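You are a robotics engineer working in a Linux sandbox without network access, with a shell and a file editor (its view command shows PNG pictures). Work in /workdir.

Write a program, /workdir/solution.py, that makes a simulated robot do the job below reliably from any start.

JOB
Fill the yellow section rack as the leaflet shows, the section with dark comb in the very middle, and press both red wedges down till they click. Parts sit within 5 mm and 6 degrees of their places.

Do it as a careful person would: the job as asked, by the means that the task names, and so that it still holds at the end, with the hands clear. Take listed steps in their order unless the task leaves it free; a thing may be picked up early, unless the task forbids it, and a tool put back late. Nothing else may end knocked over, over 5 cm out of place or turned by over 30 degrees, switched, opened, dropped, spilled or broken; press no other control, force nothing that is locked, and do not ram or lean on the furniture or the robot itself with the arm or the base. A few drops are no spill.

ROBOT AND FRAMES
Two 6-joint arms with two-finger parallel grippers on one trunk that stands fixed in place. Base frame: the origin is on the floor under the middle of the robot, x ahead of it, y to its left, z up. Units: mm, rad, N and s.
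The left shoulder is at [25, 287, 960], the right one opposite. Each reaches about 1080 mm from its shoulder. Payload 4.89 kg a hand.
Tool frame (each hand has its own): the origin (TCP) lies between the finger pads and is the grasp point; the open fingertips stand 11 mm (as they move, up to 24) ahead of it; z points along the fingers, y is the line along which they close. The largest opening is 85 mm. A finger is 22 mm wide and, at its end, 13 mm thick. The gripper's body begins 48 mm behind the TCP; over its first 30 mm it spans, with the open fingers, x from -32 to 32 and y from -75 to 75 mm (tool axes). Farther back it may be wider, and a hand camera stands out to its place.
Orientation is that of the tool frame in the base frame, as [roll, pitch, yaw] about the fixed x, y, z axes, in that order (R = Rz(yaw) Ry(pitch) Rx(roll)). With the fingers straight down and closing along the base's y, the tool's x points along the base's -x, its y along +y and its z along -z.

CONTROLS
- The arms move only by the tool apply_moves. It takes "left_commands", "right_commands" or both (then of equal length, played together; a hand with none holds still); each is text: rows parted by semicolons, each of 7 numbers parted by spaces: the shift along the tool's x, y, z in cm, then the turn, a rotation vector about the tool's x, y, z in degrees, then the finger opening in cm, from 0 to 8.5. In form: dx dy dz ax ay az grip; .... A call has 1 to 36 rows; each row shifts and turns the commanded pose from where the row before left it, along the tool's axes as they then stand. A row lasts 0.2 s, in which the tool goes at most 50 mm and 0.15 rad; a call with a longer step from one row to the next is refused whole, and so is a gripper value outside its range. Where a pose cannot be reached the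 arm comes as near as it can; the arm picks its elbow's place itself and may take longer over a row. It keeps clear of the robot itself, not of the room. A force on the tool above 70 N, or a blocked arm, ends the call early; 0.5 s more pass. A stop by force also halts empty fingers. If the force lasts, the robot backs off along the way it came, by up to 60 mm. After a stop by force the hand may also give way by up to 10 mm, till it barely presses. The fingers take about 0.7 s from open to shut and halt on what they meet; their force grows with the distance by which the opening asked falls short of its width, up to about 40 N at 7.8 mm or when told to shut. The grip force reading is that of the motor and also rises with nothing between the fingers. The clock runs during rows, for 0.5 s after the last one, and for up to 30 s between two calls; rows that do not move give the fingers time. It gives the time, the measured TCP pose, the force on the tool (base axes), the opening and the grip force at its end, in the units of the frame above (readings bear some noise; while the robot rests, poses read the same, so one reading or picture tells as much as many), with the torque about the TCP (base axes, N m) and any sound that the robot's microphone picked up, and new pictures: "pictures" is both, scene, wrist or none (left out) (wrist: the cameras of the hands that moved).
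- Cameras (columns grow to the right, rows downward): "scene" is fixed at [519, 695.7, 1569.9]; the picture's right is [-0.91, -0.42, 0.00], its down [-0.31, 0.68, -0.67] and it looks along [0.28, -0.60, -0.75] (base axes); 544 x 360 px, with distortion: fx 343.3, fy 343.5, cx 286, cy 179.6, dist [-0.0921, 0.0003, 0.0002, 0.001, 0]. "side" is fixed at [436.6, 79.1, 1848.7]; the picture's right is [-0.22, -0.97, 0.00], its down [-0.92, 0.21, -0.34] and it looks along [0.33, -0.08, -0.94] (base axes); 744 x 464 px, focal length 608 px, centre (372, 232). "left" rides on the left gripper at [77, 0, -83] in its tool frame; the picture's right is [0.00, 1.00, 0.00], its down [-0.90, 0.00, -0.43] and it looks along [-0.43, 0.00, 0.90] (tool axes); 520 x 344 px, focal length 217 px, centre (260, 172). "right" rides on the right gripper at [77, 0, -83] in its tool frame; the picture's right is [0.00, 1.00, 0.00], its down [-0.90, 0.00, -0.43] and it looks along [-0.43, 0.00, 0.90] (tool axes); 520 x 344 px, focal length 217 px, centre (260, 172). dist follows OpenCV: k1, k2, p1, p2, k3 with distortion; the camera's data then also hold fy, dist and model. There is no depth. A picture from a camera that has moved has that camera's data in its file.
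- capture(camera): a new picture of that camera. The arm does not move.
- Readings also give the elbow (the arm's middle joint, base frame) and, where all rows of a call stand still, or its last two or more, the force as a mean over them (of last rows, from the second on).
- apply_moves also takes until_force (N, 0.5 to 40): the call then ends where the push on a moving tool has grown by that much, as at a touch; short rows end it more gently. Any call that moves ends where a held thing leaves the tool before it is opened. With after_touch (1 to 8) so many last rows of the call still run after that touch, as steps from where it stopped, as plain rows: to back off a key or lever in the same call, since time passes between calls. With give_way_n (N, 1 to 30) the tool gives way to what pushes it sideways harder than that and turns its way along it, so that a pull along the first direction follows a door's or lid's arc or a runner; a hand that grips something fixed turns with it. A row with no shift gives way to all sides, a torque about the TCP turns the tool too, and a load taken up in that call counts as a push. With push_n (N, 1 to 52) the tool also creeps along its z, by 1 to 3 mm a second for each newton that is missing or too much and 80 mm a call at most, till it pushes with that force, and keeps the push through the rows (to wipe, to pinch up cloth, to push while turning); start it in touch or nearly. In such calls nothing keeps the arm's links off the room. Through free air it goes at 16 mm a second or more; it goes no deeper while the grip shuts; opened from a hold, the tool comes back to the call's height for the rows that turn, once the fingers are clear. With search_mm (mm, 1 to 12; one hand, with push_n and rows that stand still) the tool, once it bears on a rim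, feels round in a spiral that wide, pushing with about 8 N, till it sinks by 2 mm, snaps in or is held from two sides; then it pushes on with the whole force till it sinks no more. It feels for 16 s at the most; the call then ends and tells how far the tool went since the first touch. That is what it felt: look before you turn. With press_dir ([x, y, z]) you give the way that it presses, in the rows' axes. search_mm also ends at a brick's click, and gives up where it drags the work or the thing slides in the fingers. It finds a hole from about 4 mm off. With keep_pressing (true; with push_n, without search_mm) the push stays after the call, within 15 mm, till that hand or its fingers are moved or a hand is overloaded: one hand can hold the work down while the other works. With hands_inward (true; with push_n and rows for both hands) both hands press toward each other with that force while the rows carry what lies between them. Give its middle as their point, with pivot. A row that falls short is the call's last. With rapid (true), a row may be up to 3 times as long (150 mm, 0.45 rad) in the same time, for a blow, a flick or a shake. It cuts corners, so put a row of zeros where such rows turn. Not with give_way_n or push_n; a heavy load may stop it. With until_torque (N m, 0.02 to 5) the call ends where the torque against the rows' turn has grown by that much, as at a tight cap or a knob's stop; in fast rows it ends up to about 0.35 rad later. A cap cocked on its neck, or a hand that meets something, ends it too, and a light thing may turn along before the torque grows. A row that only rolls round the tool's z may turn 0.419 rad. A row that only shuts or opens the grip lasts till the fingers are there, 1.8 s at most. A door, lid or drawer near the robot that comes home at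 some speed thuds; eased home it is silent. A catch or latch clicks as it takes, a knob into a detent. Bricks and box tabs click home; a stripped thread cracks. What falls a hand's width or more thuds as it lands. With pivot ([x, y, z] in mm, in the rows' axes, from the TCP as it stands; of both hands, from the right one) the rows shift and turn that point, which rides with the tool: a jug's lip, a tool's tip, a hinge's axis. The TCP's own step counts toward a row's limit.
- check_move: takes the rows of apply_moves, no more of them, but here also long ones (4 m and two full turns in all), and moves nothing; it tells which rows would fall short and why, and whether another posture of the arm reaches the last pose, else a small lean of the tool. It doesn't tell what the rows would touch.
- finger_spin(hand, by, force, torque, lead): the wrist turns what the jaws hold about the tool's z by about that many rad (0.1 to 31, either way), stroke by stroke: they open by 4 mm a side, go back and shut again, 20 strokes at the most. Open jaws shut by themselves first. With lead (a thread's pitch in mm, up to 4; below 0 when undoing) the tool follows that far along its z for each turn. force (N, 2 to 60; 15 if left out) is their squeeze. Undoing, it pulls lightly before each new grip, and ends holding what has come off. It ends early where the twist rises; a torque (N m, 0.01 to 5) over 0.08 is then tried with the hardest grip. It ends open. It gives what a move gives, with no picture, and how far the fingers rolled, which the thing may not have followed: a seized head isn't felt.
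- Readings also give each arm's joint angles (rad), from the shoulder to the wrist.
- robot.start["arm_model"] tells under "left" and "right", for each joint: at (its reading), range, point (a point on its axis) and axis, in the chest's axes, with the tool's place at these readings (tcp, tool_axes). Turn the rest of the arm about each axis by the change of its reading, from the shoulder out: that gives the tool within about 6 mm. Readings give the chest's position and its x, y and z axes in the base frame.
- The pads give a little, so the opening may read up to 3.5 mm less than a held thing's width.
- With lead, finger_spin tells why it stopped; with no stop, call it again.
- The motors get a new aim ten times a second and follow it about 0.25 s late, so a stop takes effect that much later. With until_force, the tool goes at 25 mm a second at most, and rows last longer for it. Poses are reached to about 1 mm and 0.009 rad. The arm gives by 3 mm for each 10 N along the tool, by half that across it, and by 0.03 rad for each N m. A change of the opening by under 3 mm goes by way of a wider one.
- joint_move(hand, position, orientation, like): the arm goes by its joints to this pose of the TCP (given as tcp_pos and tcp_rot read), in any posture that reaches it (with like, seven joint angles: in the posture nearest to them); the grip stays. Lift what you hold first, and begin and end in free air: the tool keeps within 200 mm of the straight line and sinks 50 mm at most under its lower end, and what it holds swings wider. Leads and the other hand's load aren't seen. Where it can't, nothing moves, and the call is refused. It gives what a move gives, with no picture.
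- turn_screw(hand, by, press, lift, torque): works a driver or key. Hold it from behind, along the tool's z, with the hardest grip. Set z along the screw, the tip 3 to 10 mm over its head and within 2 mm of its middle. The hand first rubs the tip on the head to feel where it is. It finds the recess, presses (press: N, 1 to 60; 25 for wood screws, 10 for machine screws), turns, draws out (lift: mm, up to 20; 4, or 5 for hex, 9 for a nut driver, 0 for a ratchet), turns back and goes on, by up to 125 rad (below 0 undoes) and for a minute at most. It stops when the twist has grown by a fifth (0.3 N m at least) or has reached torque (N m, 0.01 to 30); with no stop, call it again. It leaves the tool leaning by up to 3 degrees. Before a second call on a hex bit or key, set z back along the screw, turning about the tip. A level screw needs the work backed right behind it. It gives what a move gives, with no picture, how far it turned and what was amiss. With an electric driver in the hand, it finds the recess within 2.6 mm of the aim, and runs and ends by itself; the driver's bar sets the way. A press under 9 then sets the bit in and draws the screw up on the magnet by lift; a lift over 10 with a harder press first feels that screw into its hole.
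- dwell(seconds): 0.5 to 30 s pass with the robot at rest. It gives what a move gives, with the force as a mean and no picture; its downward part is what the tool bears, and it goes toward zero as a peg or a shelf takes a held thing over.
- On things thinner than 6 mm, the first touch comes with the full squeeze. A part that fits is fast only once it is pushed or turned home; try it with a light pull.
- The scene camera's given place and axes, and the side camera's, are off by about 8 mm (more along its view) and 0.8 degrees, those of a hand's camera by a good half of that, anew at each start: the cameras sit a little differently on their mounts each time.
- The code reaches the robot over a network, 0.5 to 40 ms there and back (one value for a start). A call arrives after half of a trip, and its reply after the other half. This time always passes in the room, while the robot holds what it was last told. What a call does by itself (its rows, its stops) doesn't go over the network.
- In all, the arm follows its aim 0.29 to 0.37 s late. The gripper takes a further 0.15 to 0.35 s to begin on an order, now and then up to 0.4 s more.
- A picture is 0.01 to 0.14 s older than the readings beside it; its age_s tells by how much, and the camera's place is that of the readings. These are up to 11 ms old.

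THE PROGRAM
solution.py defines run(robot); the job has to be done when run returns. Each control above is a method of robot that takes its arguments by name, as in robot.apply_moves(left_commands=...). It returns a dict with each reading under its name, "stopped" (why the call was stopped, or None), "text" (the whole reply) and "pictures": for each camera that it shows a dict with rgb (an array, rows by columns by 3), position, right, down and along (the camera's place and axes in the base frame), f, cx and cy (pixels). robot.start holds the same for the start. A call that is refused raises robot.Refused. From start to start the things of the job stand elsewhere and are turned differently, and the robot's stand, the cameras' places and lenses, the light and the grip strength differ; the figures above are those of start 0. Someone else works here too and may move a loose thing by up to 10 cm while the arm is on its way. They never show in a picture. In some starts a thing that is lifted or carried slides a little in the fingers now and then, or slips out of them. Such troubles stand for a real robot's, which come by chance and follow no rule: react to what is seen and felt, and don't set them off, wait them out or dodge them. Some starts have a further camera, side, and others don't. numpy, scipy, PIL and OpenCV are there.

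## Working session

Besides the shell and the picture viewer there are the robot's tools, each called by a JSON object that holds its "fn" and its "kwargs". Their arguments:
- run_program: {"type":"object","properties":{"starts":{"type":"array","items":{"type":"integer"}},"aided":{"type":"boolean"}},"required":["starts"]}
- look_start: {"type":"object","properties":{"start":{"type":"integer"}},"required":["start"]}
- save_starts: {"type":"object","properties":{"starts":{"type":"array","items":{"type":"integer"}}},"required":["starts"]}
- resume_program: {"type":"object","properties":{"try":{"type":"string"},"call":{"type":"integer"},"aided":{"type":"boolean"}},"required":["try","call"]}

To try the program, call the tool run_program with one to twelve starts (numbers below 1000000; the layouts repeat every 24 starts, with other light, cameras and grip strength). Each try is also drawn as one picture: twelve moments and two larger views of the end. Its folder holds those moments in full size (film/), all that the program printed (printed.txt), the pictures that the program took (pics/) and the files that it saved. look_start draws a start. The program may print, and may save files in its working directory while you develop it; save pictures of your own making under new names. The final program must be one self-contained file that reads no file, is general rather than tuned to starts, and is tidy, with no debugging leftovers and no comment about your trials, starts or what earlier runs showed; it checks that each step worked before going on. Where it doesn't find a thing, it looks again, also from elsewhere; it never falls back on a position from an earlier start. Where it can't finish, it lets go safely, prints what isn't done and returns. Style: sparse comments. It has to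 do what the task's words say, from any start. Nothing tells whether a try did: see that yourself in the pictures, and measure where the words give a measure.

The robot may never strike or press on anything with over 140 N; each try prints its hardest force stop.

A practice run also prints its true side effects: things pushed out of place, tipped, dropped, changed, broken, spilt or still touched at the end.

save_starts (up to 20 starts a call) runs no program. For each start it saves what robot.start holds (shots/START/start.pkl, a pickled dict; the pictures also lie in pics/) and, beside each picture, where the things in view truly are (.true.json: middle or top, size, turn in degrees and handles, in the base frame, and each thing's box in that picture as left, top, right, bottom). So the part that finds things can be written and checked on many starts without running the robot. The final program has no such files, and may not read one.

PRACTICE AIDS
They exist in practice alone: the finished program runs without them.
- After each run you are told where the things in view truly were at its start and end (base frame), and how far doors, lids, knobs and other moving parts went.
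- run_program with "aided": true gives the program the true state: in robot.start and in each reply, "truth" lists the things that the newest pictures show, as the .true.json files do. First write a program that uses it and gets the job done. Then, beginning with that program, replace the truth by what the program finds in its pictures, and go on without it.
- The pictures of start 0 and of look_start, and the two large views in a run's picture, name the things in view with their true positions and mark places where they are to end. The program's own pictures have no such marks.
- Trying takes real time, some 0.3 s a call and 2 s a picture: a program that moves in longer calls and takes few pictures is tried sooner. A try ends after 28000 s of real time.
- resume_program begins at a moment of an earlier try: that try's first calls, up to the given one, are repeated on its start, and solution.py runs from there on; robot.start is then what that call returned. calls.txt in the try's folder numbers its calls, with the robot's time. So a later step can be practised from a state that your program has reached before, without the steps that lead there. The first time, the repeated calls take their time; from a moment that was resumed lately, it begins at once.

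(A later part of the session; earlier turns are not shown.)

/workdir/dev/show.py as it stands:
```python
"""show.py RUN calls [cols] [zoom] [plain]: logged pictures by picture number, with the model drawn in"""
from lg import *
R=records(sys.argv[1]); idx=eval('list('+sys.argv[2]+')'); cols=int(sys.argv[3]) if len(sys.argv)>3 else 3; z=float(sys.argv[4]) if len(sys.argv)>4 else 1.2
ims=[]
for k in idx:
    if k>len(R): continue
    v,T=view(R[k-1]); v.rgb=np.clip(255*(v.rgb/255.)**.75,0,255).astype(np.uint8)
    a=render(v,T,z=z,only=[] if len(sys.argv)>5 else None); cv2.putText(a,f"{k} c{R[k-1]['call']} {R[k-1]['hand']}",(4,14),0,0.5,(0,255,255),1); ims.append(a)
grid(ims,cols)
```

View /workdir/v/a.png

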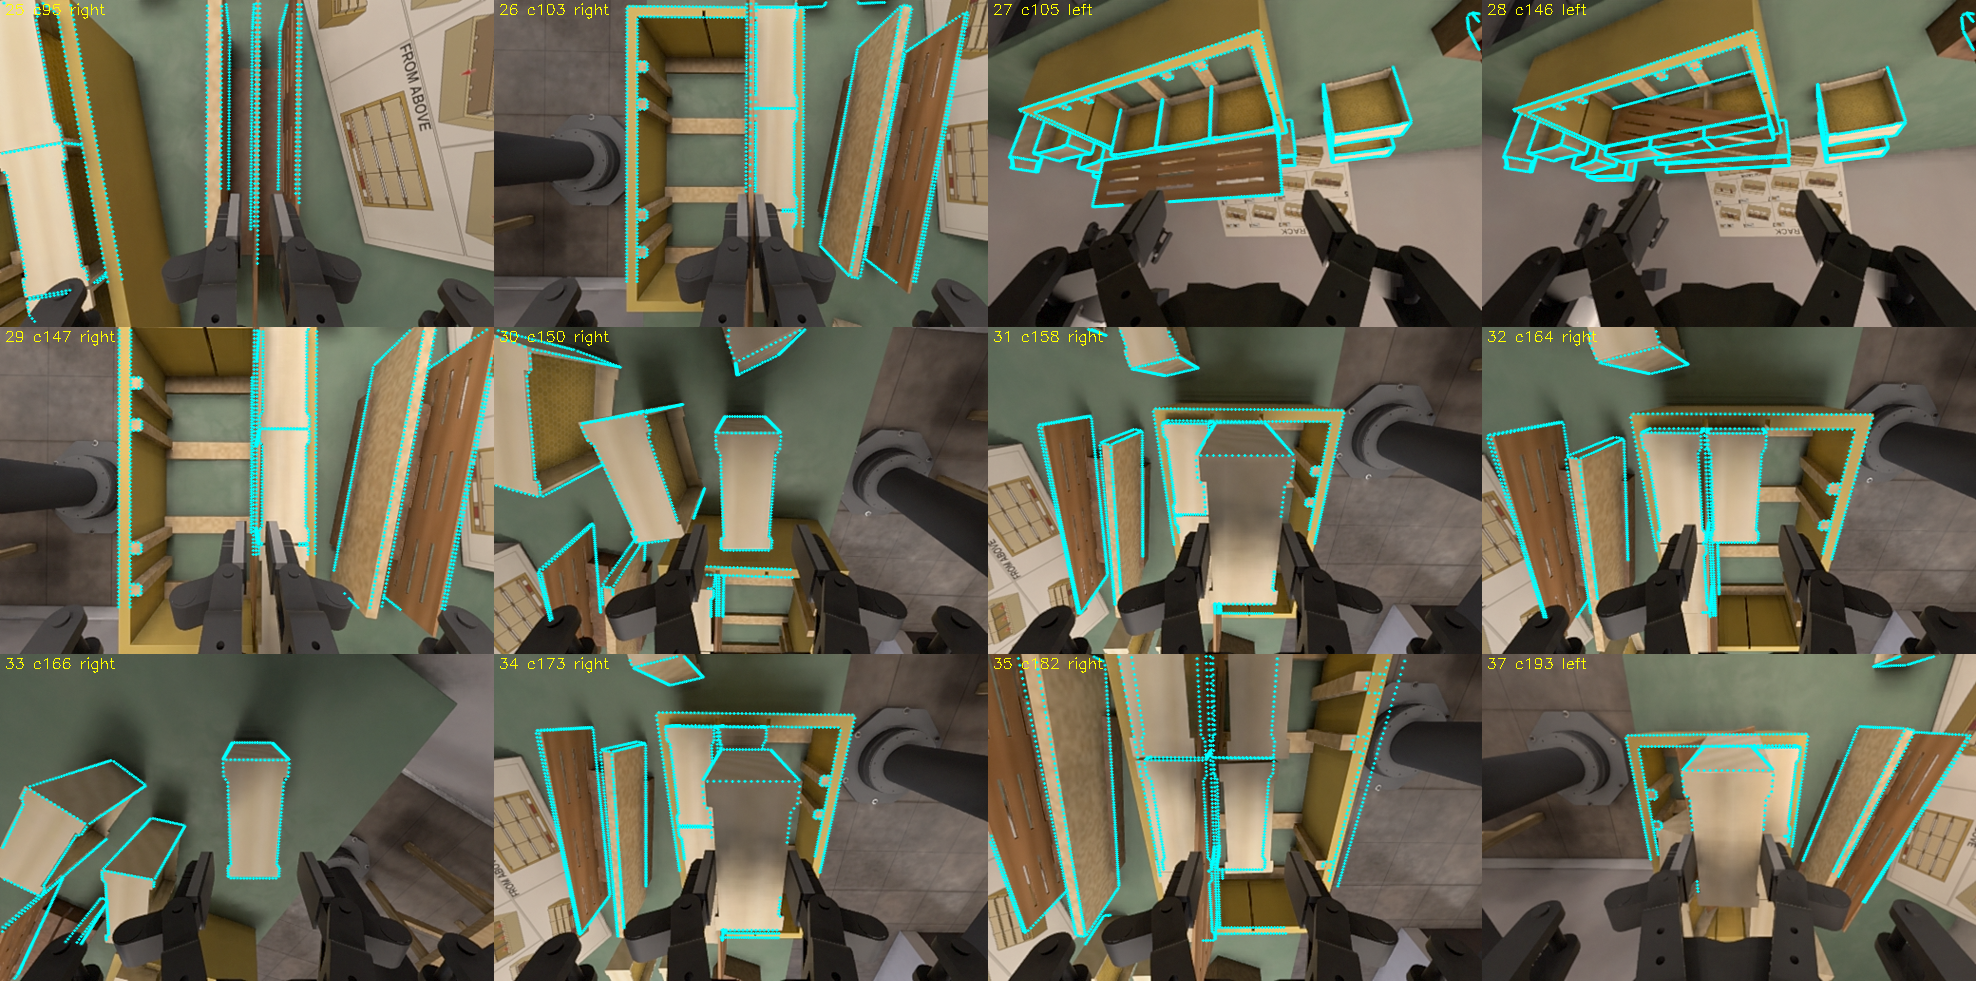

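```bash
cd /workdir; for s in 2 5 8 9 10 11; do echo == $s; grep -E '^(hold|TROUBLE|shades)' runs/016_start$s/printed.txt | cut -c1-120; done; grep heard runs/016_*/printed.txt | grep -v snap | cut -c1-200; cd dev; python3 show.py 016_start10 "range(54,57)" 3 1.25
```

```text
== 2
shades [63.2 46.3 54.8 48.5 24.2 48.  60.5 45.3 59.8]
hold [(0.96)] [-0.6, 0.1, -0.2][-0.1, -0.69, -0.12]
hold [(0.88)] [-0.4, 0.2, -0.4][-0.22, -0.32, 0.23]
hold [(0.84)] [-1.0, 0.1, 0.2][-0.32, 0.14, 0.11]
hold [(0.92)] [0.2, -0.2, -1.3][0.02, -0.07, -0.01]
hold [(0.92)] [-0.9, 0.1, 0.1][-0.11, -0.79, 0.04]
hold [(0.91)] [-0.5, -0.3, -0.3][-0.07, -0.56, -0.17]
hold [(0.98)] [-0.4, 0.1, 0.0][-0.04, -0.32, -0.06]
hold [(0.95)] [0.1, -0.9, -0.4][-0.17, -0.08, -0.0]
hold [(0.99)] [-0.2, 0.1, -0.3][-0.17, -0.1, 0.07]
hold [(0.92)] [-1.0, 0.1, 0.0][-0.35, -0.65, -0.13]
hold [(0.97)] [-0.8, -0.6, 0.1][0.0, -0.77, 0.04]
hold [(0.85)] [0.1, 0.9, -0.8][-0.03, -0.05, -0.02]
hold [(0.93)] [0.8, -0.4, -1.3][0.14, 0.24, 0.4]
hold [(0.67), (0.84)] [0.7, 0.1, -1.3][0.0, 0.05, 0.25]
== 5
shades [39.2 51.6 44.9 42.7 18.6 44.8 54.1 42.4 48. ]
hold [(0.99)] [-0.1, -0.1, -0.1][-0.08, -0.33, -0.07]
hold [(0.96)] [-0.3, -0.1, -0.7][-0.23, 0.29, 0.0]
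hold [(0.92)] [-0.7, -0.8, -0.4][0.08, 0.27, 0.14]
hold [(0.92)] [0.2, -0.2, 0.3][-0.18, -0.07, 0.01]
hold [(0.9)] [-0.7, -0.3, 0.3][-0.09, -0.27, -0.21]
hold [(0.88)] [-0.7, -0.2, -0.4][-0.27, -0.08, 0.02]
hold [(0.99)] [-0.1, -0.1, -0.8][0.17, -0.31, 0.06]
hold [(0.92)] [0.1, -0.5, 0.3][-0.07, -0.09, -0.01]
hold [(0.98)] [-0.0, -0.3, -0.5][0.02, -0.09, -0.08]
hold [(0.94)] [-0.6, 0.4, 0.1][-0.34, -0.4, -0.24]
hold [(0.91)] [-0.7, -0.3, -0.1][-0.25, 0.0, -0.37]
hold [(0.89)] [0.2, 0.4, 0.2][0.09, -0.08, -0.02]
hold [(0.89)] [-0.2, 0.3, -0.0][0.15, -0.2, -0.07]
hold [(0.9)] [0.4, -0.1, -0.5][-0.28, 0.36, -0.12]
== 8
shades [42.4 37.7 17.5 65.4 38.3 54.1 38.5  nan 52.7]
shades [42.4 37.7 17.5 62.7 38.3 54.  40.7 48.3 52.1]
hold [(0.97)] [0.2, -0.0, 0.1][-0.1, -0.23, -0.14]
hold [(0.95)] [0.0, -0.2, -0.2][-0.28, -0.12, -0.19]
hold [(0.85)] [-1.1, -0.1, -0.6][-0.07, -0.69, 0.05]
TROUBLE the separator left the fingers
shades [45.8 44.8 54.2 52.1 19.1 60.5]
hold [(0.89)] [0.1, -1.2, 0.0][-0.01, -0.06, -0.0]
hold [(0.84)] [-1.1, -0.0, 0.5][-0.08, -0.65, -0.1]
hold [(0.89)] [-1.1, 0.3, -0.4][-0.16, -0.81, -0.1]
hold [(0.96)] [-0.2, -0.0, -0.0][-0.21, 0.27, -0.14]
hold [(0.95)] [0.2, -0.6, 0.3][0.13, -0.08, -0.02]
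hold [(0.98)] [0.0, 0.0, -0.3][-0.19, -0.27, 0.01]
hold [(0.81)] [-1.5, -0.4, 3.0][-0.13, -1.67, -0.18]
hold [(0.92)] [-1.5, 0.6, 1.4][-0.19, -0.81, -0.15]
hold [(0.98)] [0.3, 2.5, -0.4][0.04, -0.12, -0.02]
hold [(0.85)] [0.8, -0.5, -1.1][0.3, 0.24, 0.31]
hold [(0.86)] [0.6, -0.4, -0.9][0.26, 0.06, 0.45]
== 9
shades [54.5 41.  41.2 43.   nan 59.1 49.9 51.1 43.1]
shades [56.5 43.5 41.2 43.  16.2 59.1 49.9 53.  43.1]
hold [(0.96)] [-0.6, -0.0, -0.7][-0.12, -0.55, -0.07]
hold [(0.91)] [-0.5, -0.1, -0.8][-0.01, 0.31, -0.19]
hold [(0.88)] [0.5, 0.2, -0.4][-0.19, 0.48, 0.19]
TROUBLE the right hand did not get to its place (fell short)
shades [57.7 43.1 55.6 40.2 48.5  nan]
shades [57.7 43.1 56.7 44.  48.5 15.2]
hold [(0.74), (0.73), (0.73), (0.74), (0.86)] [0.2, 1.5, 0.3][-0.16, -0.07, 0.01]
hold [(0.85)] [0.4, 0.5, -0.4][-0.1, 0.08, 0.02]
hold [(0.54), (0.55), (0.57), (0.73), (0.54), (0.64), (0.77)] [0.9, -1.9, 0.5][2.46, 0.01, -0.39]
hold [(0.95)] [-0.4, 0.1, -1.4][0.1, -0.74, 0.09]
hold [(0.65), (0.66), (0.65), (0.65), (0.4), (0.66), (0.66), (0.66), (0.46), (0.64), (0.32), (0.23), (0.22), (0.41), (0.
hold [(0.99)] [-0.2, -0.1, -0.3][0.07, -0.19, 0.1]
hold [(0.92)] [0.6, 0.2, -0.5][-0.08, -0.05, -0.17]
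hold [(0.92)] [0.8, 0.4, -1.0][-0.25, 0.76, -0.15]
hold [(0.86)] [0.2, 0.4, -0.3][0.04, -0.08, -0.02]
hold [(0.96)] [0.6, -0.6, -0.5][0.4, -0.27, 0.1]
hold [(0.91)] [1.1, 0.0, -1.0][0.39, 0.15, 0.34]
== 10
shades [49.6 53.8 56.8 54.2 26.4 48.3 64.4 54.5 44.5]
hold [(0.99)] [-0.3, 0.1, -0.4][-0.07, 0.03, -0.11]
hold [(0.84)] [-0.5, -0.0, -0.1][-0.25, 0.14, -0.12]
hold [(0.91)] [-0.6, -0.2, -0.0][0.09, -0.13, 0.03]
hold [(0.95)] [0.1, -0.4, 0.1][-0.12, -0.07, 0.0]
hold [(0.93)] [-0.8, 0.0, 0.7][-0.03, -0.41, -0.1]
hold [(0.96)] [-0.9, 0.2, 0.2][0.23, -0.51, -0.16]
hold [(0.99)] [-0.2, 0.3, -0.4][-0.06, 0.22, -0.01]
hold [(0.72), (0.73), (0.73), (0.64), (0.28), (0.73), (0.64), (0.72), (0.72), (0.67), (0.14), (0.2), (0.18), (0.27), (0.
hold [(0.72), (0.72), (0.73), (0.73), (0.38), (0.73), (0.65), (0.72), (0.95)] [0.0, 23.8, -0.4][-0.02, -0.06, -0.02]
hold [(0.93)] [0.0, -0.2, 0.2][0.05, -0.06, -0.02]
hold [(0.97)] [0.0, -0.1, -2.9][0.61, 0.06, -0.22]
hold [(0.93)] [-0.6, 0.4, -0.1][-0.22, -0.65, -0.08]
hold [0.0, 0.0, 0.0, (0.25), 0.0, 0.0, (0.25)] [-0.2, 4.5, -1.5][16.75, 0.71, 0.04]
TROUBLE the held section cannot be made out
== 11
shades [42.6 57.1  nan 39.1 40.7 55.4 48.6 63.1 65.7]
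shades [42.6 57.5 14.  42.3 41.7 55.4 48.6 64.1 67.5]
hold [(0.98)] [-0.2, 0.1, -0.4][-0.05, -0.81, -0.07]
hold [(0.94)] [0.0, 0.6, -3.9][-0.25, -0.52, 0.19]
hold [(0.95)] [-1.0, -0.3, 0.3][-0.09, -0.07, -0.02]
hold [(0.92)] [0.1, 1.3, -0.3][-0.14, -0.06, 0.01]
hold [(0.93)] [-1.1, 0.1, 0.2][0.16, -0.26, -0.13]
hold [(0.92)] [-1.1, -0.2, 0.3][0.09, -0.41, -0.17]
hold [(0.61), (0.62), (0.38), (0.95)] [-0.3, -0.1, -4.8][6.48, -3.07, -0.26]
hold [(0.92)] [0.7, -0.2, 1.6][7.1, -1.21, -0.22]
hold [(0.87)] [-0.2, 0.4, 0.4][6.46, 0.23, -0.43]
hold [(0.91)] [-0.2, -0.6, 0.8][6.59, 0.09, -0.7]
TROUBLE the section does not keep its place over the rack
```

View /workdir/v/a.png

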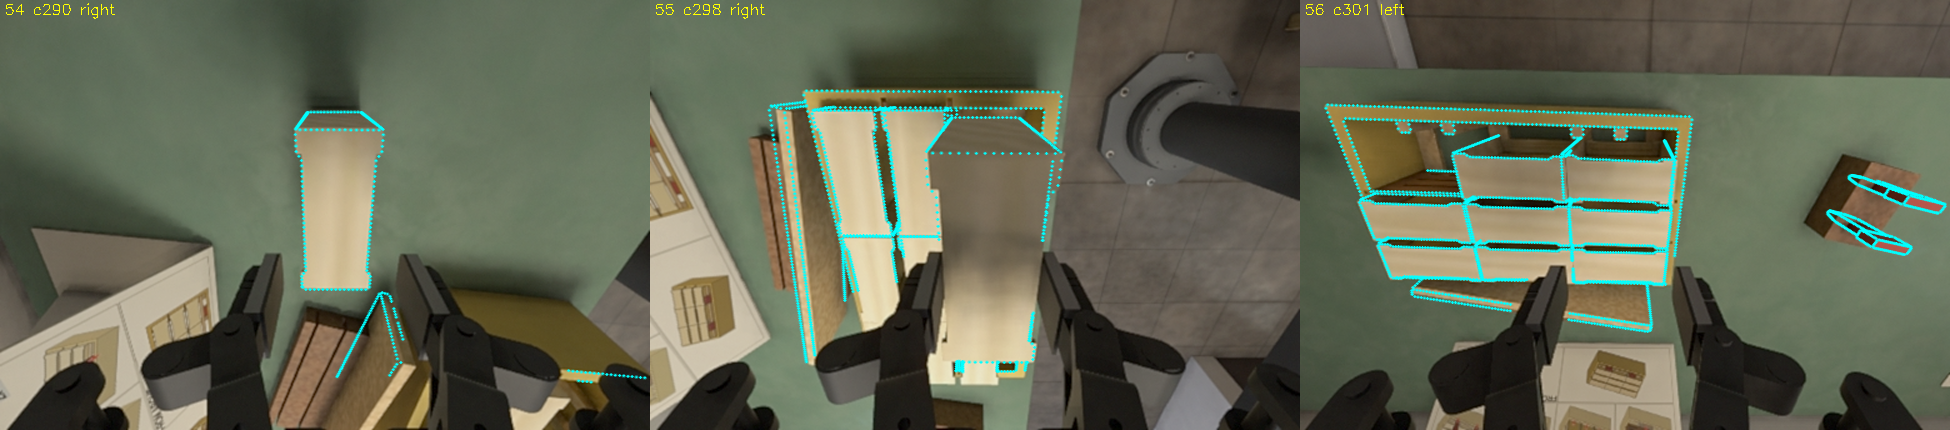

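```bash
cd /workdir; echo == 8; grep -B12 -A3 'TROUBLE' runs/016_start8/printed.txt | cut -c1-330; echo == 9; grep -B6 'TROUBLE' runs/016_start9/printed.txt | cut -c1-200;  echo == 10; grep -B13 -A7 '^hold \[(0.72), (0.73)' runs/016_start10/printed.txt | sed 's/hold \[[^]]*\]/hold/' | cut -c1-170; echo == 9;  grep -B10 -A4 '^hold \[(0.54)' runs/016_start9/printed.txt | sed 's/hold \[[^]]*\]/hold/'| cut -c1-170; grep -B10 -A3 '^hold \[(0.65)' runs/016_start9/printed.txt | sed 's/hold \[[^]]*\]/hold/'| cut -c1-170
```

```text
== 8
confirm 1 <rack [722.0, 18.2, 838.0][0.0, 0.0, 2.84] sup=0.93/292>
placed <section [792.6, -87.5, 855.3][0.11, 0.08, 2.78] sup=1.00/112> [65.3, -109.1, 17.3][0.11, 0.08, -0.06] [-0.3, -0.5, -0.7][0.11, 0.08, -0.06]
grasp left <separator [938.5, 40.4, 835.0][0.0, 0.0, 12.88] sup=0.88/1223> 15.2 [ 0. 36.  8.] 15.0
   [101 r t=190.5 n=15  p=[558.4, -380.5, 1049.4] r=[0.09, -0.11, 0.09] F=[0.0, -0.5, 0.4] M=[0.01, -0.01, -0.02] w=51.6  ]
   [102 l t=194.6 n=17  p=[930.8, 77.5, 897.8] r=[-14.09, 10.18, 102.3] F=[0.1, -0.9, 1.3] M=[0.01, 0.0, 0.0] w=17.7  ]
   [103 picture 25 left]
confirm 1 <separator [938.5, 40.7, 835.0][0.0, 0.0, 12.89] sup=1.00/191>
   [104 l t=196.3 n=4  p=[930.3, 76.5, 866.7] r=[-13.42, 11.12, 102.39] F=[0.4, -0.7, -0.3] M=[0.03, 0.07, 0.03] w=17.7  ]
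   [105 l t=198.7 n=8 5 p=[931.7, 75.1, 843.6] r=[-13.32, 11.04, 102.4] F=[-0.4, -0.6, 0.0] M=[0.02, -0.03, 0.0] w=17.7  ]
   [106 l t=199.6 n=1  p=[930.4, 76.0, 843.7] r=[-13.42, 11.12, 102.39] F=[-0.2, -0.1, -0.1] M=[-0.01, 0.0, 0.06] w=17.7  ]
   [107 l t=201.2 n=2  p=[930.9, 76.1, 843.9] r=[-13.56, 10.84, 102.32] F=[3.0, 0.6, -0.1] M=[0.05, -0.16, -0.01] w=3.2  ]
   [108 l t=203.1 n=6  p=[930.0, 75.4, 867.7] r=[-13.47, 11.16, 102.38] F=[-0.1, -0.1, -0.3] M=[0.0, -0.01, 0.01] w=0.0  ]
TROUBLE the separator left the fingers
   [109 l t=204.8 n=2  p=[930.0, 75.3, 867.7] r=[-13.47, 11.16, 102.38] F=[0.0, -0.2, -0.6] M=[0.02, 0.01, 0.0] w=40.0  ]
   [110 l t=206.2 n=3  p=[928.8, 75.0, 926.9] r=[-15.06, 9.77, 101.64] F=[0.2, 0.3, -0.7] M=[0.0, 0.0, 0.0] w=40.0  ]
   [111 picture 26 left]
== 9
   [88 r t=174.0 n=4  p=[795.1, -103.0, 921.7] r=[-0.16, -0.34, 90.1] F=[0.3, -0.7, -0.3] M=[0.01, 0.0, -0.05] w=52.8  ]
   [89 picture 24 right]
confirm 1 <rack [728.3, 6.1, 838.0][0.0, 0.0, 0.52] sup=0.80/292>
placed <section [794.9, -101.9, 854.7][0.58, -0.03, 0.36] sup=0.98/111> [65.6, -108.6, 16.7][0.58, -0.03, -0.16] [0.0, -0.0, -1.3][0.58, -0.03, -0.16]
grasp right <separator [946.4, 16.1, 835.0][0.0, 0.0, -3.49] sup=0.82/1254> 14.1 [  0. -54.   5.] 35.0
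   [90 r t=177.7 n=29  p=[855.6, -75.4, 919.0] r=[12.37, 10.53, 13.55] F=[-0.1, 0.0, 0.1] M=[0.01, 0.03, 0.0] w=17.4  ]
TROUBLE the right hand did not get to its place (fell short)
== 10
confirm 1 <separator [942.2, -17.4, 835.0][0.0, 0.0, -10.71] sup=0.99/155>
   [205 r t=352.0 n=4  p=[934.2, -52.9, 864.6] r=[17.67, 14.73, -99.69] F=[0.2, 0.4, 0.4] M=[0.0, 0.01, 0.0] w=17.6  ]
   [206 r t=353.1 n=2  p=[935.4, -54.3, 864.7] r=[17.67, 14.73, -99.69] F=[-0.3, 1.2, -0.3] M=[0.0, 0.02, -0.02] w=17.6  ]
   [207 r t=355.4 n=8 5 p=[936.1, -55.6, 843.7] r=[17.76, 14.82, -99.62] F=[0.1, -0.5, -0.2] M=[-0.01, 0.01, 0.0] w=17.6  ]
   [208 r t=356.3 n=1  p=[935.2, -55.2, 842.6] r=[17.68, 14.72, -99.75] F=[0.1, 0.7, -0.3] M=[0.02, 0.03, -0.04] w=17.6  ]
   [209 r t=358.0 n=2  p=[935.8, -55.3, 842.6] r=[17.93, 14.51, -99.74] F=[2.0, -1.1, -0.2] M=[-0.01, -0.19, -0.14] w=3.3  ]
   [210 r t=359.9 n=6  p=[934.8, -54.6, 865.1] r=[17.64, 14.86, -99.72] F=[0.5, -0.2, -0.4] M=[0.01, -0.02, 0.01] w=2.9  ]
   [211 r t=362.1 n=8  p=[929.9, -53.6, 967.1] r=[20.02, 11.06, -99.05] F=[0.2, 0.0, -0.9] M=[-0.04, 0.0, 0.01] w=2.9  ]
   [212 r t=364.6 n=9  p=[708.2, -4.1, 965.7] r=[16.57, 15.7, -90.02] F=[-0.1, 0.1, -0.4] M=[-0.04, -0.01, 0.01] w=2.9  ]
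   [213 picture 40 right]
   [214 l t=367.2 n=9  p=[610.0, 192.4, 997.9] r=[-8.16, -44.83, -19.92] F=[1.4, 0.6, -0.9] M=[-0.01, 0.01, 0.01] w=85.2  ]
   [215 picture 41 left]
confirm 2 <rack [726.4, 34.0, 838.0][0.0, 0.0, -0.73] sup=0.88/590>
hold [0.1, 8.8, -0.3][-0.03, -0.06, -0.01]
   [216 r t=370.0 n=2  p=[708.4, -13.9, 967.5] r=[16.03, 15.43, -90.04] F=[0.7, -0.1, -0.5] M=[-0.03, 0.0, 0.0] w=2.9  ]
   [217 picture 42 right]
   [218 l t=371.2 n=2  p=[609.2, 190.7, 998.0] r=[-7.88, -44.46, -19.45] F=[0.2, -0.4, -0.7] M=[0.0, -0.03, -0.02] w=85.2  ]
   [219 picture 43 left]
confirm 2 <rack [726.5, 33.8, 838.0][0.0, 0.0, -0.83] sup=0.89/598>
hold [0.0, 23.8, -0.4][-0.02, -0.06, -0.02]
   [220 r t=373.4 n=2  p=[707.7, -36.6, 966.8] r=[16.26, 16.1, -89.99] F=[0.1, -0.4, -0.7] M=[-0.03, 0.02, 0.02] w=2.9  ]
== 9
   [177 picture 44 right]
confirm 1 <section* [779.5, -435.0, 848.0][0.0, 0.0, 37.09] sup=0.90/117>
   [178 r t=333.5 n=4  p=[777.3, -432.1, 878.3] r=[-8.83, 4.25, 127.05] F=[0.3, -0.1, -0.1] M=[-0.03, 0.03, 0.04] w=53.2  ]
   [179 r t=335.6 n=7 5 p=[778.0, -432.7, 860.1] r=[-8.83, 4.25, 127.05] F=[-0.1, 0.3, 0.0] M=[0.03, 0.0, -0.02] w=53.2  ]
   [180 r t=337.2 n=2  p=[777.9, -432.7, 860.1] r=[-8.83, 4.25, 127.05] F=[0.5, -0.1, -0.8] M=[0.06, -0.02, 0.02] w=42.9  ]
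   [181 r t=339.1 n=6  p=[777.2, -432.4, 883.4] r=[-8.83, 4.25, 127.05] F=[-0.4, -0.3, -0.7] M=[-0.02, 0.0, 0.0] w=42.9  ]
   [182 r t=341.2 n=7  p=[777.6, -431.7, 990.1] r=[-8.83, 4.25, 127.05] F=[0.7, -0.2, -0.5] M=[0.0, 0.01, -0.02] w=42.9  ]
   [183 r t=344.6 n=13  p=[739.3, -81.4, 988.5] r=[-6.06, 6.03, 90.64] F=[0.9, 0.2, -1.1] M=[-0.02, 0.02, -0.04] w=42.9  ]
   [184 picture 45 right]
confirm 1 <rack [728.9, 6.0, 838.0][0.0, 0.0, 0.43] sup=0.96/219>
hold [0.9, -1.9, 0.5][2.46, 0.01, -0.39]
   [185 r t=347.0 n=6  p=[737.1, 9.9, 990.0] r=[-8.73, 8.12, 90.42] F=[-0.9, 0.0, -0.5] M=[0.01, 0.03, 0.02] w=42.9  ]
   [186 r t=348.1 n=2  p=[738.0, 14.3, 981.1] r=[-8.13, 8.11, 90.91] F=[0.2, 0.7, 0.2] M=[0.01, -0.01, -0.02] w=42.9  ]
   [187 r t=353.8 n=25 3 p=[737.5, 13.7, 882.0] r=[-8.13, 8.11, 90.91] F=[-0.2, 0.6, -0.3] M=[0.01, -0.01, 0.01] w=42.9  ]
   [188 r t=355.1 n=3  p=[740.6, 10.9, 882.1] r=[-7.54, 7.89, 90.81] F=[-1.4, 2.8, -0.2] M=[0.26, 0.09, -0.12] w=42.9  ]
   [220 r t=407.7 n=4  p=[972.7, -122.9, 860.7] r=[36.41, 34.46, -88.26] F=[0.6, 0.0, 0.4] M=[-0.01, -0.02, 0.02] w=17.5  ]
   [221 r t=410.0 n=8 5 p=[972.3, -122.6, 837.4] r=[36.33, 34.55, -88.22] F=[0.6, 0.1, -0.1] M=[0.04, 0.02, 0.0] w=17.5  ]
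   [222 r t=411.5 n=2  p=[972.5, -122.7, 837.3] r=[36.99, 33.82, -88.04] F=[0.6, 0.2, -0.3] M=[-0.01, -0.08, -0.03] w=2.6  ]
   [223 r t=413.4 n=6  p=[972.3, -122.4, 861.1] r=[36.84, 34.37, -88.2] F=[-0.2, 0.3, -0.6] M=[-0.08, 0.01, 0.02] w=2.6  ]
   [224 r t=415.6 n=8  p=[969.7, -122.4, 960.4] r=[38.17, 31.86, -87.4] F=[-0.3, -0.2, -1.1] M=[-0.07, 0.03, 0.0] w=2.6  ]
   [225 r t=418.3 n=10  p=[711.9, -131.4, 962.1] r=[35.54, 34.83, -84.1] F=[-0.5, 0.8, -0.9] M=[-0.06, -0.01, 0.02] w=2.6  ]
   [226 picture 51 right]
   [227 l t=420.7 n=8  p=[607.7, 161.3, 998.8] r=[-7.43, -44.27, -18.26] F=[-0.7, 0.3, 0.0] M=[0.0, 0.0, -0.04] w=85.0  ]
   [228 picture 52 left]
confirm 2 <rack [728.4, 6.2, 838.0][0.0, 0.0, 0.54] sup=0.97/671>
hold [0.1, -0.3, 1.0][-0.34, -0.06, 0.0]
   [229 r t=423.4 n=2  p=[711.4, -127.9, 959.4] r=[34.29, 33.87, -84.46] F=[-0.4, -0.6, -0.7] M=[-0.06, -0.01, -0.02] w=2.6  ]
   [230 r t=424.9 n=4  p=[711.4, -127.9, 959.4] r=[34.42, 33.83, -84.49] F=[0.2, 0.2, 0.3] M=[-0.05, 0.03, 0.0] w=2.6  ]
   [231 r t=427.0 n=7 3 p=[711.5, -128.0, 939.5] r=[34.42, 33.83, -84.49] F=[0.6, -1.1, -0.1] M=[-0.02, -0.01, 0.01] w=2.6  ]
```

```bash
cd /workdir; cat build.sh; wc -l src/*.py dev/*.py; cat src/a_core.py src/b_vision.py
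```

```text
#!/bin/bash
cd /workdir
{ cat src/a_core.py; for f in b_vision c_hand d_scene e_job; do echo; echo; cat src/$f.py; done; cat dev/trace.py; [ -n "$1" ] && cat $1; } > solution.py
python3 -c "import ast;ast.parse(open('solution.py').read())"
    86 src/a_core.py
   253 src/b_vision.py
   139 src/c_hand.py
   206 src/d_scene.py
   383 src/e_job.py
    48 dev/_r.py
    32 dev/b1.py
    46 dev/base.py
    18 dev/e1.py
    36 dev/e2.py
    12 dev/e3.py
    23 dev/e4.py
    52 dev/e5.py
    27 dev/e6.py
    27 dev/e7.py
    53 dev/e8.py
    10 dev/eh.py
    30 dev/f1.py
    39 dev/f2.py
    19 dev/f3.py
    98 dev/fit.py
    42 dev/ik.py
    19 dev/lay.py
    35 dev/lg.py
    34 dev/mkres.py
    12 dev/mont.py
    16 dev/s1.py
     9 dev/show.py
    28 dev/t0.py
    19 dev/t1.py
    33 dev/t2.py
    19 dev/trace.py
    17 dev/w1.py
    26 dev/w2.py
  1946 total
"""Fill the section rack: three rows of sections, two separators, the follower board, two wedges."""
import itertools

import cv2
import numpy as np
from scipy.spatial.transform import Rotation

TABLE = 740.0
UP = np.array([0.0, 0.0, 1.0])


class Trouble(Exception):
    """A step did not go as planned."""


class Slipped(Trouble):
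    """The thing has left the fingers."""


# ---------------------------------------------------------------- geometry

def frame(at=(0, 0, 0), turn=(0, 0, 0)):
    """A 4x4 pose from a position and a rotation vector in degrees."""
    pose = np.eye(4)
    pose[:3, :3] = Rotation.from_rotvec(np.radians(turn)).as_matrix()
    pose[:3, 3] = at
    return pose


def tool(at, heading=180.0, pitch=0.0):
    """Fingers down, the camera toward `heading`; a positive pitch raises the camera."""
    return frame(at, (0, 0, heading)) @ frame(turn=(180, 0, 0)) @ frame(turn=(0, pitch, 0))


def inv(pose):
    return np.linalg.inv(pose)


def carry(pose, points):
    return np.asarray(points, float) @ pose[:3, :3].T + pose[:3, 3]


def turn_of(pose):
    return np.degrees(Rotation.from_matrix(pose[:3, :3]).as_rotvec())


def yaw_of(pose):
    return np.degrees(np.arctan2(pose[1, 0], pose[0, 0]))


def tilt_of(pose):
    return np.degrees(np.arccos(np.clip(pose[2, 2], -1, 1)))


def shifted(pose, by):
    return frame(by) @ pose


def norm(vector):
    return float(np.linalg.norm(vector))


def box(xs, ys, zs):
    return np.sort(np.array([xs, ys, zs], float), axis=1).T


def ring(points):
    return list(zip(points, points[1:] + points[:1]))


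def rectangle(xs, ys, z=0):
    return ring([(xs[0], ys[0], z), (xs[1], ys[0], z), (xs[1], ys[1], z), (xs[0], ys[1], z)])


def blocked(origin, points, solids):
    """Which lines of sight pass through one of the (pose, boxes) solids."""
    hit = np.zeros(len(points), bool)
    for pose, boxes in solids:
        eye = carry(inv(pose), origin)
        rays = carry(inv(pose), points) - eye
        scale = 1 / np.where(abs(rays) < 1e-9, 1e-9, rays)
        for low, high in boxes:
            a, b = (low + 0.3 - eye) * scale, (high - 0.3 - eye) * scale
            enter, leave = np.minimum(a, b).max(1), np.maximum(a, b).min(1)
            hit |= (enter < leave) & (enter < 1) & (leave > 0)
    return hit
# ---------------------------------------------------------------- shapes
# Each shape has its origin in the middle of its top, x across it and y along it.

class Shape:
    """The outline runs counter-clockwise round the top; `tint` is a colour mix in which that stands out."""

    def __init__(self, name, size, top, tint, outline, others, boxes, spacing):
        self.name, self.size, self.top = name, np.array(size, float), top
        self.tint = np.array(tint, np.float32) / norm(tint)
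        self.grip_width = size[0]
        self.outline, self.boxes = np.array(outline, float), boxes
        self.points, self.tangents = self.sample(outline + others, spacing)
        self.on_outline = np.arange(len(self.points)) < len(self.sample(outline, spacing)[0])

    @staticmethod
    def sample(edges, spacing):
        points, tangents = [], []
        for a, b in np.array(edges, float):
            length = norm(b - a)
            count = max(1, int(length / spacing))
            points += [a + (b - a) * (1 + (length - 2) * (i + 0.5) / count) / length for i in range(count)]
            tangents += [(b - a) / length] * count
        return np.array(points), np.array(tangents)


def uprights(x, y, low, high):
    return [((a * x, b * y, low), (a * x, b * y, high)) for a in (-1, 1) for b in (-1, 1)]


def section_shape():
    half = [(23.5, -54), (23.5, -40), (20.7, -40), (20.7, 40), (23.5, 40), (23.5, 54)]
    outline = ring([(x, y, 0) for x, y in half] + [(-x, -y, 0) for x, y in half])
    others = uprights(23.5, 54, -108, 0) + [((-23.5, y, -108), (23.5, y, -108)) for y in (-54, 54)]
    boxes = [box((-20.7, 20.7), (-54, 54), (-3, 0)), box((-2, 2), (-54, 54), (-108, 0)),
             box((-23.5, 23.5), (51, 54), (-108, 0)), box((-23.5, 23.5), (-54, -51), (-108, 0))]
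    return Shape('section', (47, 108, 108), TABLE + 108, (1, 0.5, 0.5), outline, others, boxes, 3)


def board_shape(name, thick, long, high, top, tint):
    x, y = thick / 2, long / 2
    others = uprights(x, y, -high, 0) + rectangle((-x, x), (-y, y), -high)
    return Shape(name, (thick, long, high), top, tint, rectangle((-x, x), (-y, y)), others,
                 [box((-x, x), (-y, y), (-high, 0))], 4)


def wedge_shape():
    others = rectangle((-5.5, 5.5), (-23, 23), -24.5) + uprights(5.5, 23, -24.5, 0) + uprights(5.3, 14.8, -74, -24.5)
    others += [((a * 5.3, b * 14.8, -74), (a * 2.3, b * 11.3, -96)) for a in (-1, 1) for b in (-1, 1)]
    others += rectangle((-2.3, 2.3), (-11.3, 11.3), -96)
    boxes = [box((-5.5, 5.5), (-23, 23), (-24.5, 0)), box((-5.3, 5.3), (-14.8, 14.8), (-74, -23)),
             box((-2.3, 2.3), (-11.3, 11.3), (-96, -73))]
    return Shape('wedge', (11, 46, 96), TABLE + 102, (1, -0.7, 0), rectangle((-5.5, 5.5), (-23, 23)), others, boxes, 2)


def rack_shape():
    outline = rectangle((-101.5, 101.5), (-175.5, 175.5)) + rectangle((89.5, -89.5), (-163.5, 163.5))
    boxes = [box((s * 89.5, s * 101.5), (-175.5, 175.5), (-98, 0)) for s in (-1, 1)]
    boxes += [box((-101.5, 101.5), (s * 163.5, s * 175.5), (-98, 0)) for s in (-1, 1)]
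    others = []
    for y in (-106.5, -63.5, 63.5, 106.5):
        others += rectangle((-89.5, -78), (y - 6, y + 6))[:3]
        boxes.append(box((-90, -78), (y - 6, y + 6), (-98, 0)))
    return Shape('rack', (203, 351, 98), TABLE + 98, (0.6, 0.5, -1), outline, others, boxes, 4)


SECTION, WEDGE, RACK = section_shape(), wedge_shape(), rack_shape()
SEPARATOR = board_shape('separator', 3, 337, 89, TABLE + 95, (1, -0.2, 0))
FOLLOWER = board_shape('follower board', 12, 323, 90, TABLE + 96, (1, 0.5, 0))

# How far a fit may move a thing: along and about its own x, y, z, in mm and degrees.
FIXED = (0, 0, 0, 0, 0, 0)
STANDING = (30, 30, 0, 0, 0, 10)
FREE = (10, 10, 10, 5, 5, 5)


class Thing:
    def __init__(self, shape, pose):
        self.shape, self.pose = shape, pose
        self.support, self.seen = 0.0, 0
        self.dark = False
        self.seat = None

    @property
    def at(self):
        return self.pose[:3, 3]

    def solid(self):
        return self.pose, self.shape.boxes


# ---------------------------------------------------------------- vision

class View:
    """A picture of a hand's camera, with the grippers masked out."""

    def __init__(self, picture, hand, hands):
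        self.hand, self.f = hand, picture['f']
        self.centre = np.array([picture['cx'], picture['cy']]) - 0.5
        self.image = cv2.GaussianBlur(np.asarray(picture['rgb'], np.float32), (0, 0), 0.6)
        u, _, v = np.linalg.svd(np.array([picture['right'], picture['down'], picture['along']], float).T)
        self.given = frame(picture['position'])
        self.given[:3, :3] = u @ v
        self.grippers = [(shifted(h.pose, -h.bias), gripper_boxes(h.opening, camera=h is not hand)) for h in hands]
        self.mask()

    def mask(self):
        height, width = self.image.shape[:2]
        pixels = np.stack(np.meshgrid(np.arange(1.5, width, 4), np.arange(1.5, height, 4)), -1)
        rays = np.dstack([(pixels - self.centre) / self.f, np.ones(pixels.shape[:2])]).reshape(-1, 3)
        camera = self.given @ self.hand.mount
        covered = blocked(camera[:3, 3], carry(camera, rays * 900), self.grippers).reshape(pixels.shape[:2])
        self.clear = cv2.resize((~covered).astype(np.float32), (width, height), interpolation=cv2.INTER_NEAREST)
        self.clear = cv2.erode(self.clear, np.ones((5, 5)), borderType=cv2.BORDER_CONSTANT, borderValue=0)

    @property
    def camera(self):
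        return shifted(self.given @ self.hand.mount, self.hand.bias)

    def project(self, points):
        local = carry(inv(self.camera), points)
        pixels = self.centre + self.f * local[..., :2] / np.maximum(local[..., 2:], 1)
        return np.where(local[..., 2:] > 20, pixels, -99), local

    def read(self, image, pixels):
        maps = np.clip(pixels, -99, 9999).astype(np.float32)
        return cv2.remap(image, maps[..., 0], maps[..., 1], cv2.INTER_LINEAR)

    def shows(self, points, solids):
        pixels, _ = self.project(points)
        shown = self.read(self.clear, pixels[None])[0] > 0.9
        shown[shown] = ~blocked(self.camera[:3, 3], points[shown], solids)
        return shown

    def colours(self, points, solids):
        shown = self.shows(points, solids)
        return self.read(self.image, self.project(points)[0][None])[0][shown]

    def edges(self, thing, solids, radius):
        """Looks for each edge point of a thing along its normal; also counts the points in view."""
        points = carry(thing.pose, thing.shape.points)
        pixels, _ = self.project(points)
        along = self.project(points + thing.shape.tangents @ thing.pose[:3, :3].T)[0] - pixels
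        scale = np.linalg.norm(along, axis=1)
        index = np.flatnonzero(self.shows(points, solids) & (scale > 0.25))
        if not len(index):
            return index, pixels[index], pixels[index], 0
        pixels, along = pixels[index], along[index] / scale[index, None]
        normals = along[:, ::-1] * (1, -1)
        steps = np.arange(-radius - 1.5, radius + 1.6, 0.5)
        line = pixels[:, None] + steps[:, None] * normals[:, None]
        profile = sum(self.read(self.image, line + k * along[:, None]) for k in (-1.5, 0, 1.5)) / 3
        change = profile[:, 4:] - profile[:, :-4]
        slope = np.linalg.norm(change, axis=2)
        before, here, after, steps = slope[:, :-2], slope[:, 1:-1], slope[:, 2:], steps[3:-3]
        peaks = (here >= before) & (here > after) & (here > 9)
        inverse = thing.shape.on_outline[index, None] & (change[:, 1:-1] @ thing.shape.tint < 0)
        merit = peaks * np.sqrt(here) * np.exp(-0.5 * (steps / radius) ** 2) * np.where(inverse, 0.2, 1)
        if radius > 3:
            peaks &= ~inverse
            merit *= peaks
        best = np.arange(len(index)), merit.argmax(1)
        bend = np.minimum(before[best] - 2 * here[best] + after[best], -1e-6)
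        offset = steps[best[1]] + 0.25 * (before[best] - after[best]) / bend
        found = peaks.any(1)
        return index[found], (pixels + offset[:, None] * normals)[found], normals[found], len(index)


def residuals(view, thing, index, pixels, normals):
    """Misses in pixels, and their slopes for the thing's pose and the camera's."""
    body = thing.shape.points[index]
    now, local = view.project(carry(thing.pose, body))
    flat = local[:, :2] / local[:, 2:]
    slope = np.column_stack([normals, -(normals * flat).sum(1)]) * view.f / local[:, 2:]
    own = slope @ (view.camera[:3, :3].T @ thing.pose[:3, :3])
    return (((pixels - now) * normals).sum(1), np.hstack([own, np.radians(np.cross(body, own))]),
            np.hstack([-slope, np.radians(np.cross(slope, local))]))


def fit(freedom, views, others=(), radii=(6, 4, 2.5, 1.5), mounts=()):
    """Moves things ({thing: freedom}), and the mounts of some hands' cameras, onto the edges in the views."""
    things = list(freedom)
    slots = {item: slice(6 * i, 6 * i + 6) for i, item in enumerate(things + list(mounts))}
    spread = np.concatenate([freedom[t] for t in things] + [(3, 3, 6, 0.4, 0.4, 0.4)] * len(mounts))
    prior = np.diag(1 / np.maximum(spread, 1e-5) ** 2)
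    moved = np.zeros(len(spread))
    for radius in radii:
        solids = [t.solid() for t in things] + [t.solid() for t in others if t not in freedom]
        matches = [(v, t, v.edges(t, solids, radius)) for v in views for t in things]
        for _ in range(3):
            matrix, vector = prior.copy(), -prior @ moved
            for view, thing, (index, pixels, normals, _) in matches:
                if not len(index):
                    continue
                miss, by_thing, by_camera = residuals(view, thing, index, pixels, normals)
                rows = np.zeros((len(index), len(spread)))
                rows[:, slots[thing]] = by_thing
                if view.hand in slots:
                    rows[:, slots[view.hand]] = by_camera
                weight = 1 / (1 + (miss / max(0.35, radius / 5)) ** 2)
                matrix += rows.T @ (rows * weight[:, None])
                vector += rows.T @ (miss * weight)
            step = np.linalg.solve(matrix, vector)
            moved += step
            for thing in things:
                thing.pose = thing.pose @ frame(*step[slots[thing]].reshape(2, 3))
            for hand in mounts:
                hand.mount = hand.mount @ frame(*step[slots[hand]].reshape(2, 3))
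    for thing in things:
        own = [(v, m) for v, t, m in matches if t is thing]
        thing.seen = sum(m[3] for _, m in own)
        hits = sum((abs(residuals(v, thing, *m[:3])[0]) < 0.6 + 0.4 * v.f / norm(v.camera[:3, 3] - thing.at)).sum()
                   for v, m in own if len(m[0]))
        thing.support = hits / max(thing.seen, 20)


def search(outline, tint, views, plane, span, angles, count=1, solids=(), grain=2.0):
    """Best places of a flat outline in the xy plane of `plane`, as (score, pose)."""
    margin = np.linalg.norm(outline, axis=2).max() + 4
    xs, ys = (np.arange(-s - margin, s + margin, grain) for s in span)
    grid = carry(plane, np.stack(np.meshgrid(xs, ys, 0, indexing='ij'), -1)[:, :, 0])
    field, cover = np.zeros(grid.shape[:2] + (2,), np.float32), np.zeros(grid.shape[:2], np.float32)
    for view in views:
        pixels, local = view.project(grid)
        shown = view.read(view.clear, pixels) * (local[..., 2] < 520)
        if solids:
            shown *= ~blocked(view.camera[:3, 3], grid.reshape(-1, 3), solids).reshape(shown.shape)
        flat = cv2.GaussianBlur(view.read(view.image @ tint, pixels), (0, 0), 0.8)
        slope = np.dstack(np.gradient(flat))
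        field += slope * (shown / np.sqrt((slope ** 2).sum(2) + 16))[..., None]
        cover += shown
    field /= np.maximum(cover, 1)[..., None]
    points, tangents = Shape.sample(outline, grain)
    across = abs(tangents[:, 0]) > 0.7
    inward = np.cross(UP, tangents) * np.where(across, 0.35 / across.sum(), 0.65 / (~across).sum())[:, None]
    half = int(margin / grain)
    best, best_angle = np.zeros(cover.shape, np.float32), np.zeros(cover.shape)
    for angle in angles:
        turn = frame(turn=(0, 0, angle))
        cells = np.round(carry(turn, points)[:, :2] / grain).astype(int) + half
        kernel = np.zeros((2 * half + 1, 2 * half + 1, 2), np.float32)
        np.add.at(kernel, tuple(cells.T), carry(turn, inward)[:, :2])
        score = sum(cv2.filter2D(field[..., k], -1, kernel[..., k], borderType=cv2.BORDER_CONSTANT) for k in (0, 1))
        best_angle[score > best] = angle
        best = np.maximum(best, score)
    best[abs(xs) > span[0]] = 0
    best[:, abs(ys) > span[1]] = 0
    places = []
    for _ in range(count):
        i, j = np.unravel_index(best.argmax(), best.shape)
        places.append((float(best[i, j]), plane @ frame((xs[i], ys[j], 0), (0, 0, best_angle[i, j]))))
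        near = abs(carry(inv(places[-1][1]), grid))
        best[(near[..., 0] < 14) & (near[..., 1] < 1.6 * outline[..., 1].max())] = 0
    return places
```

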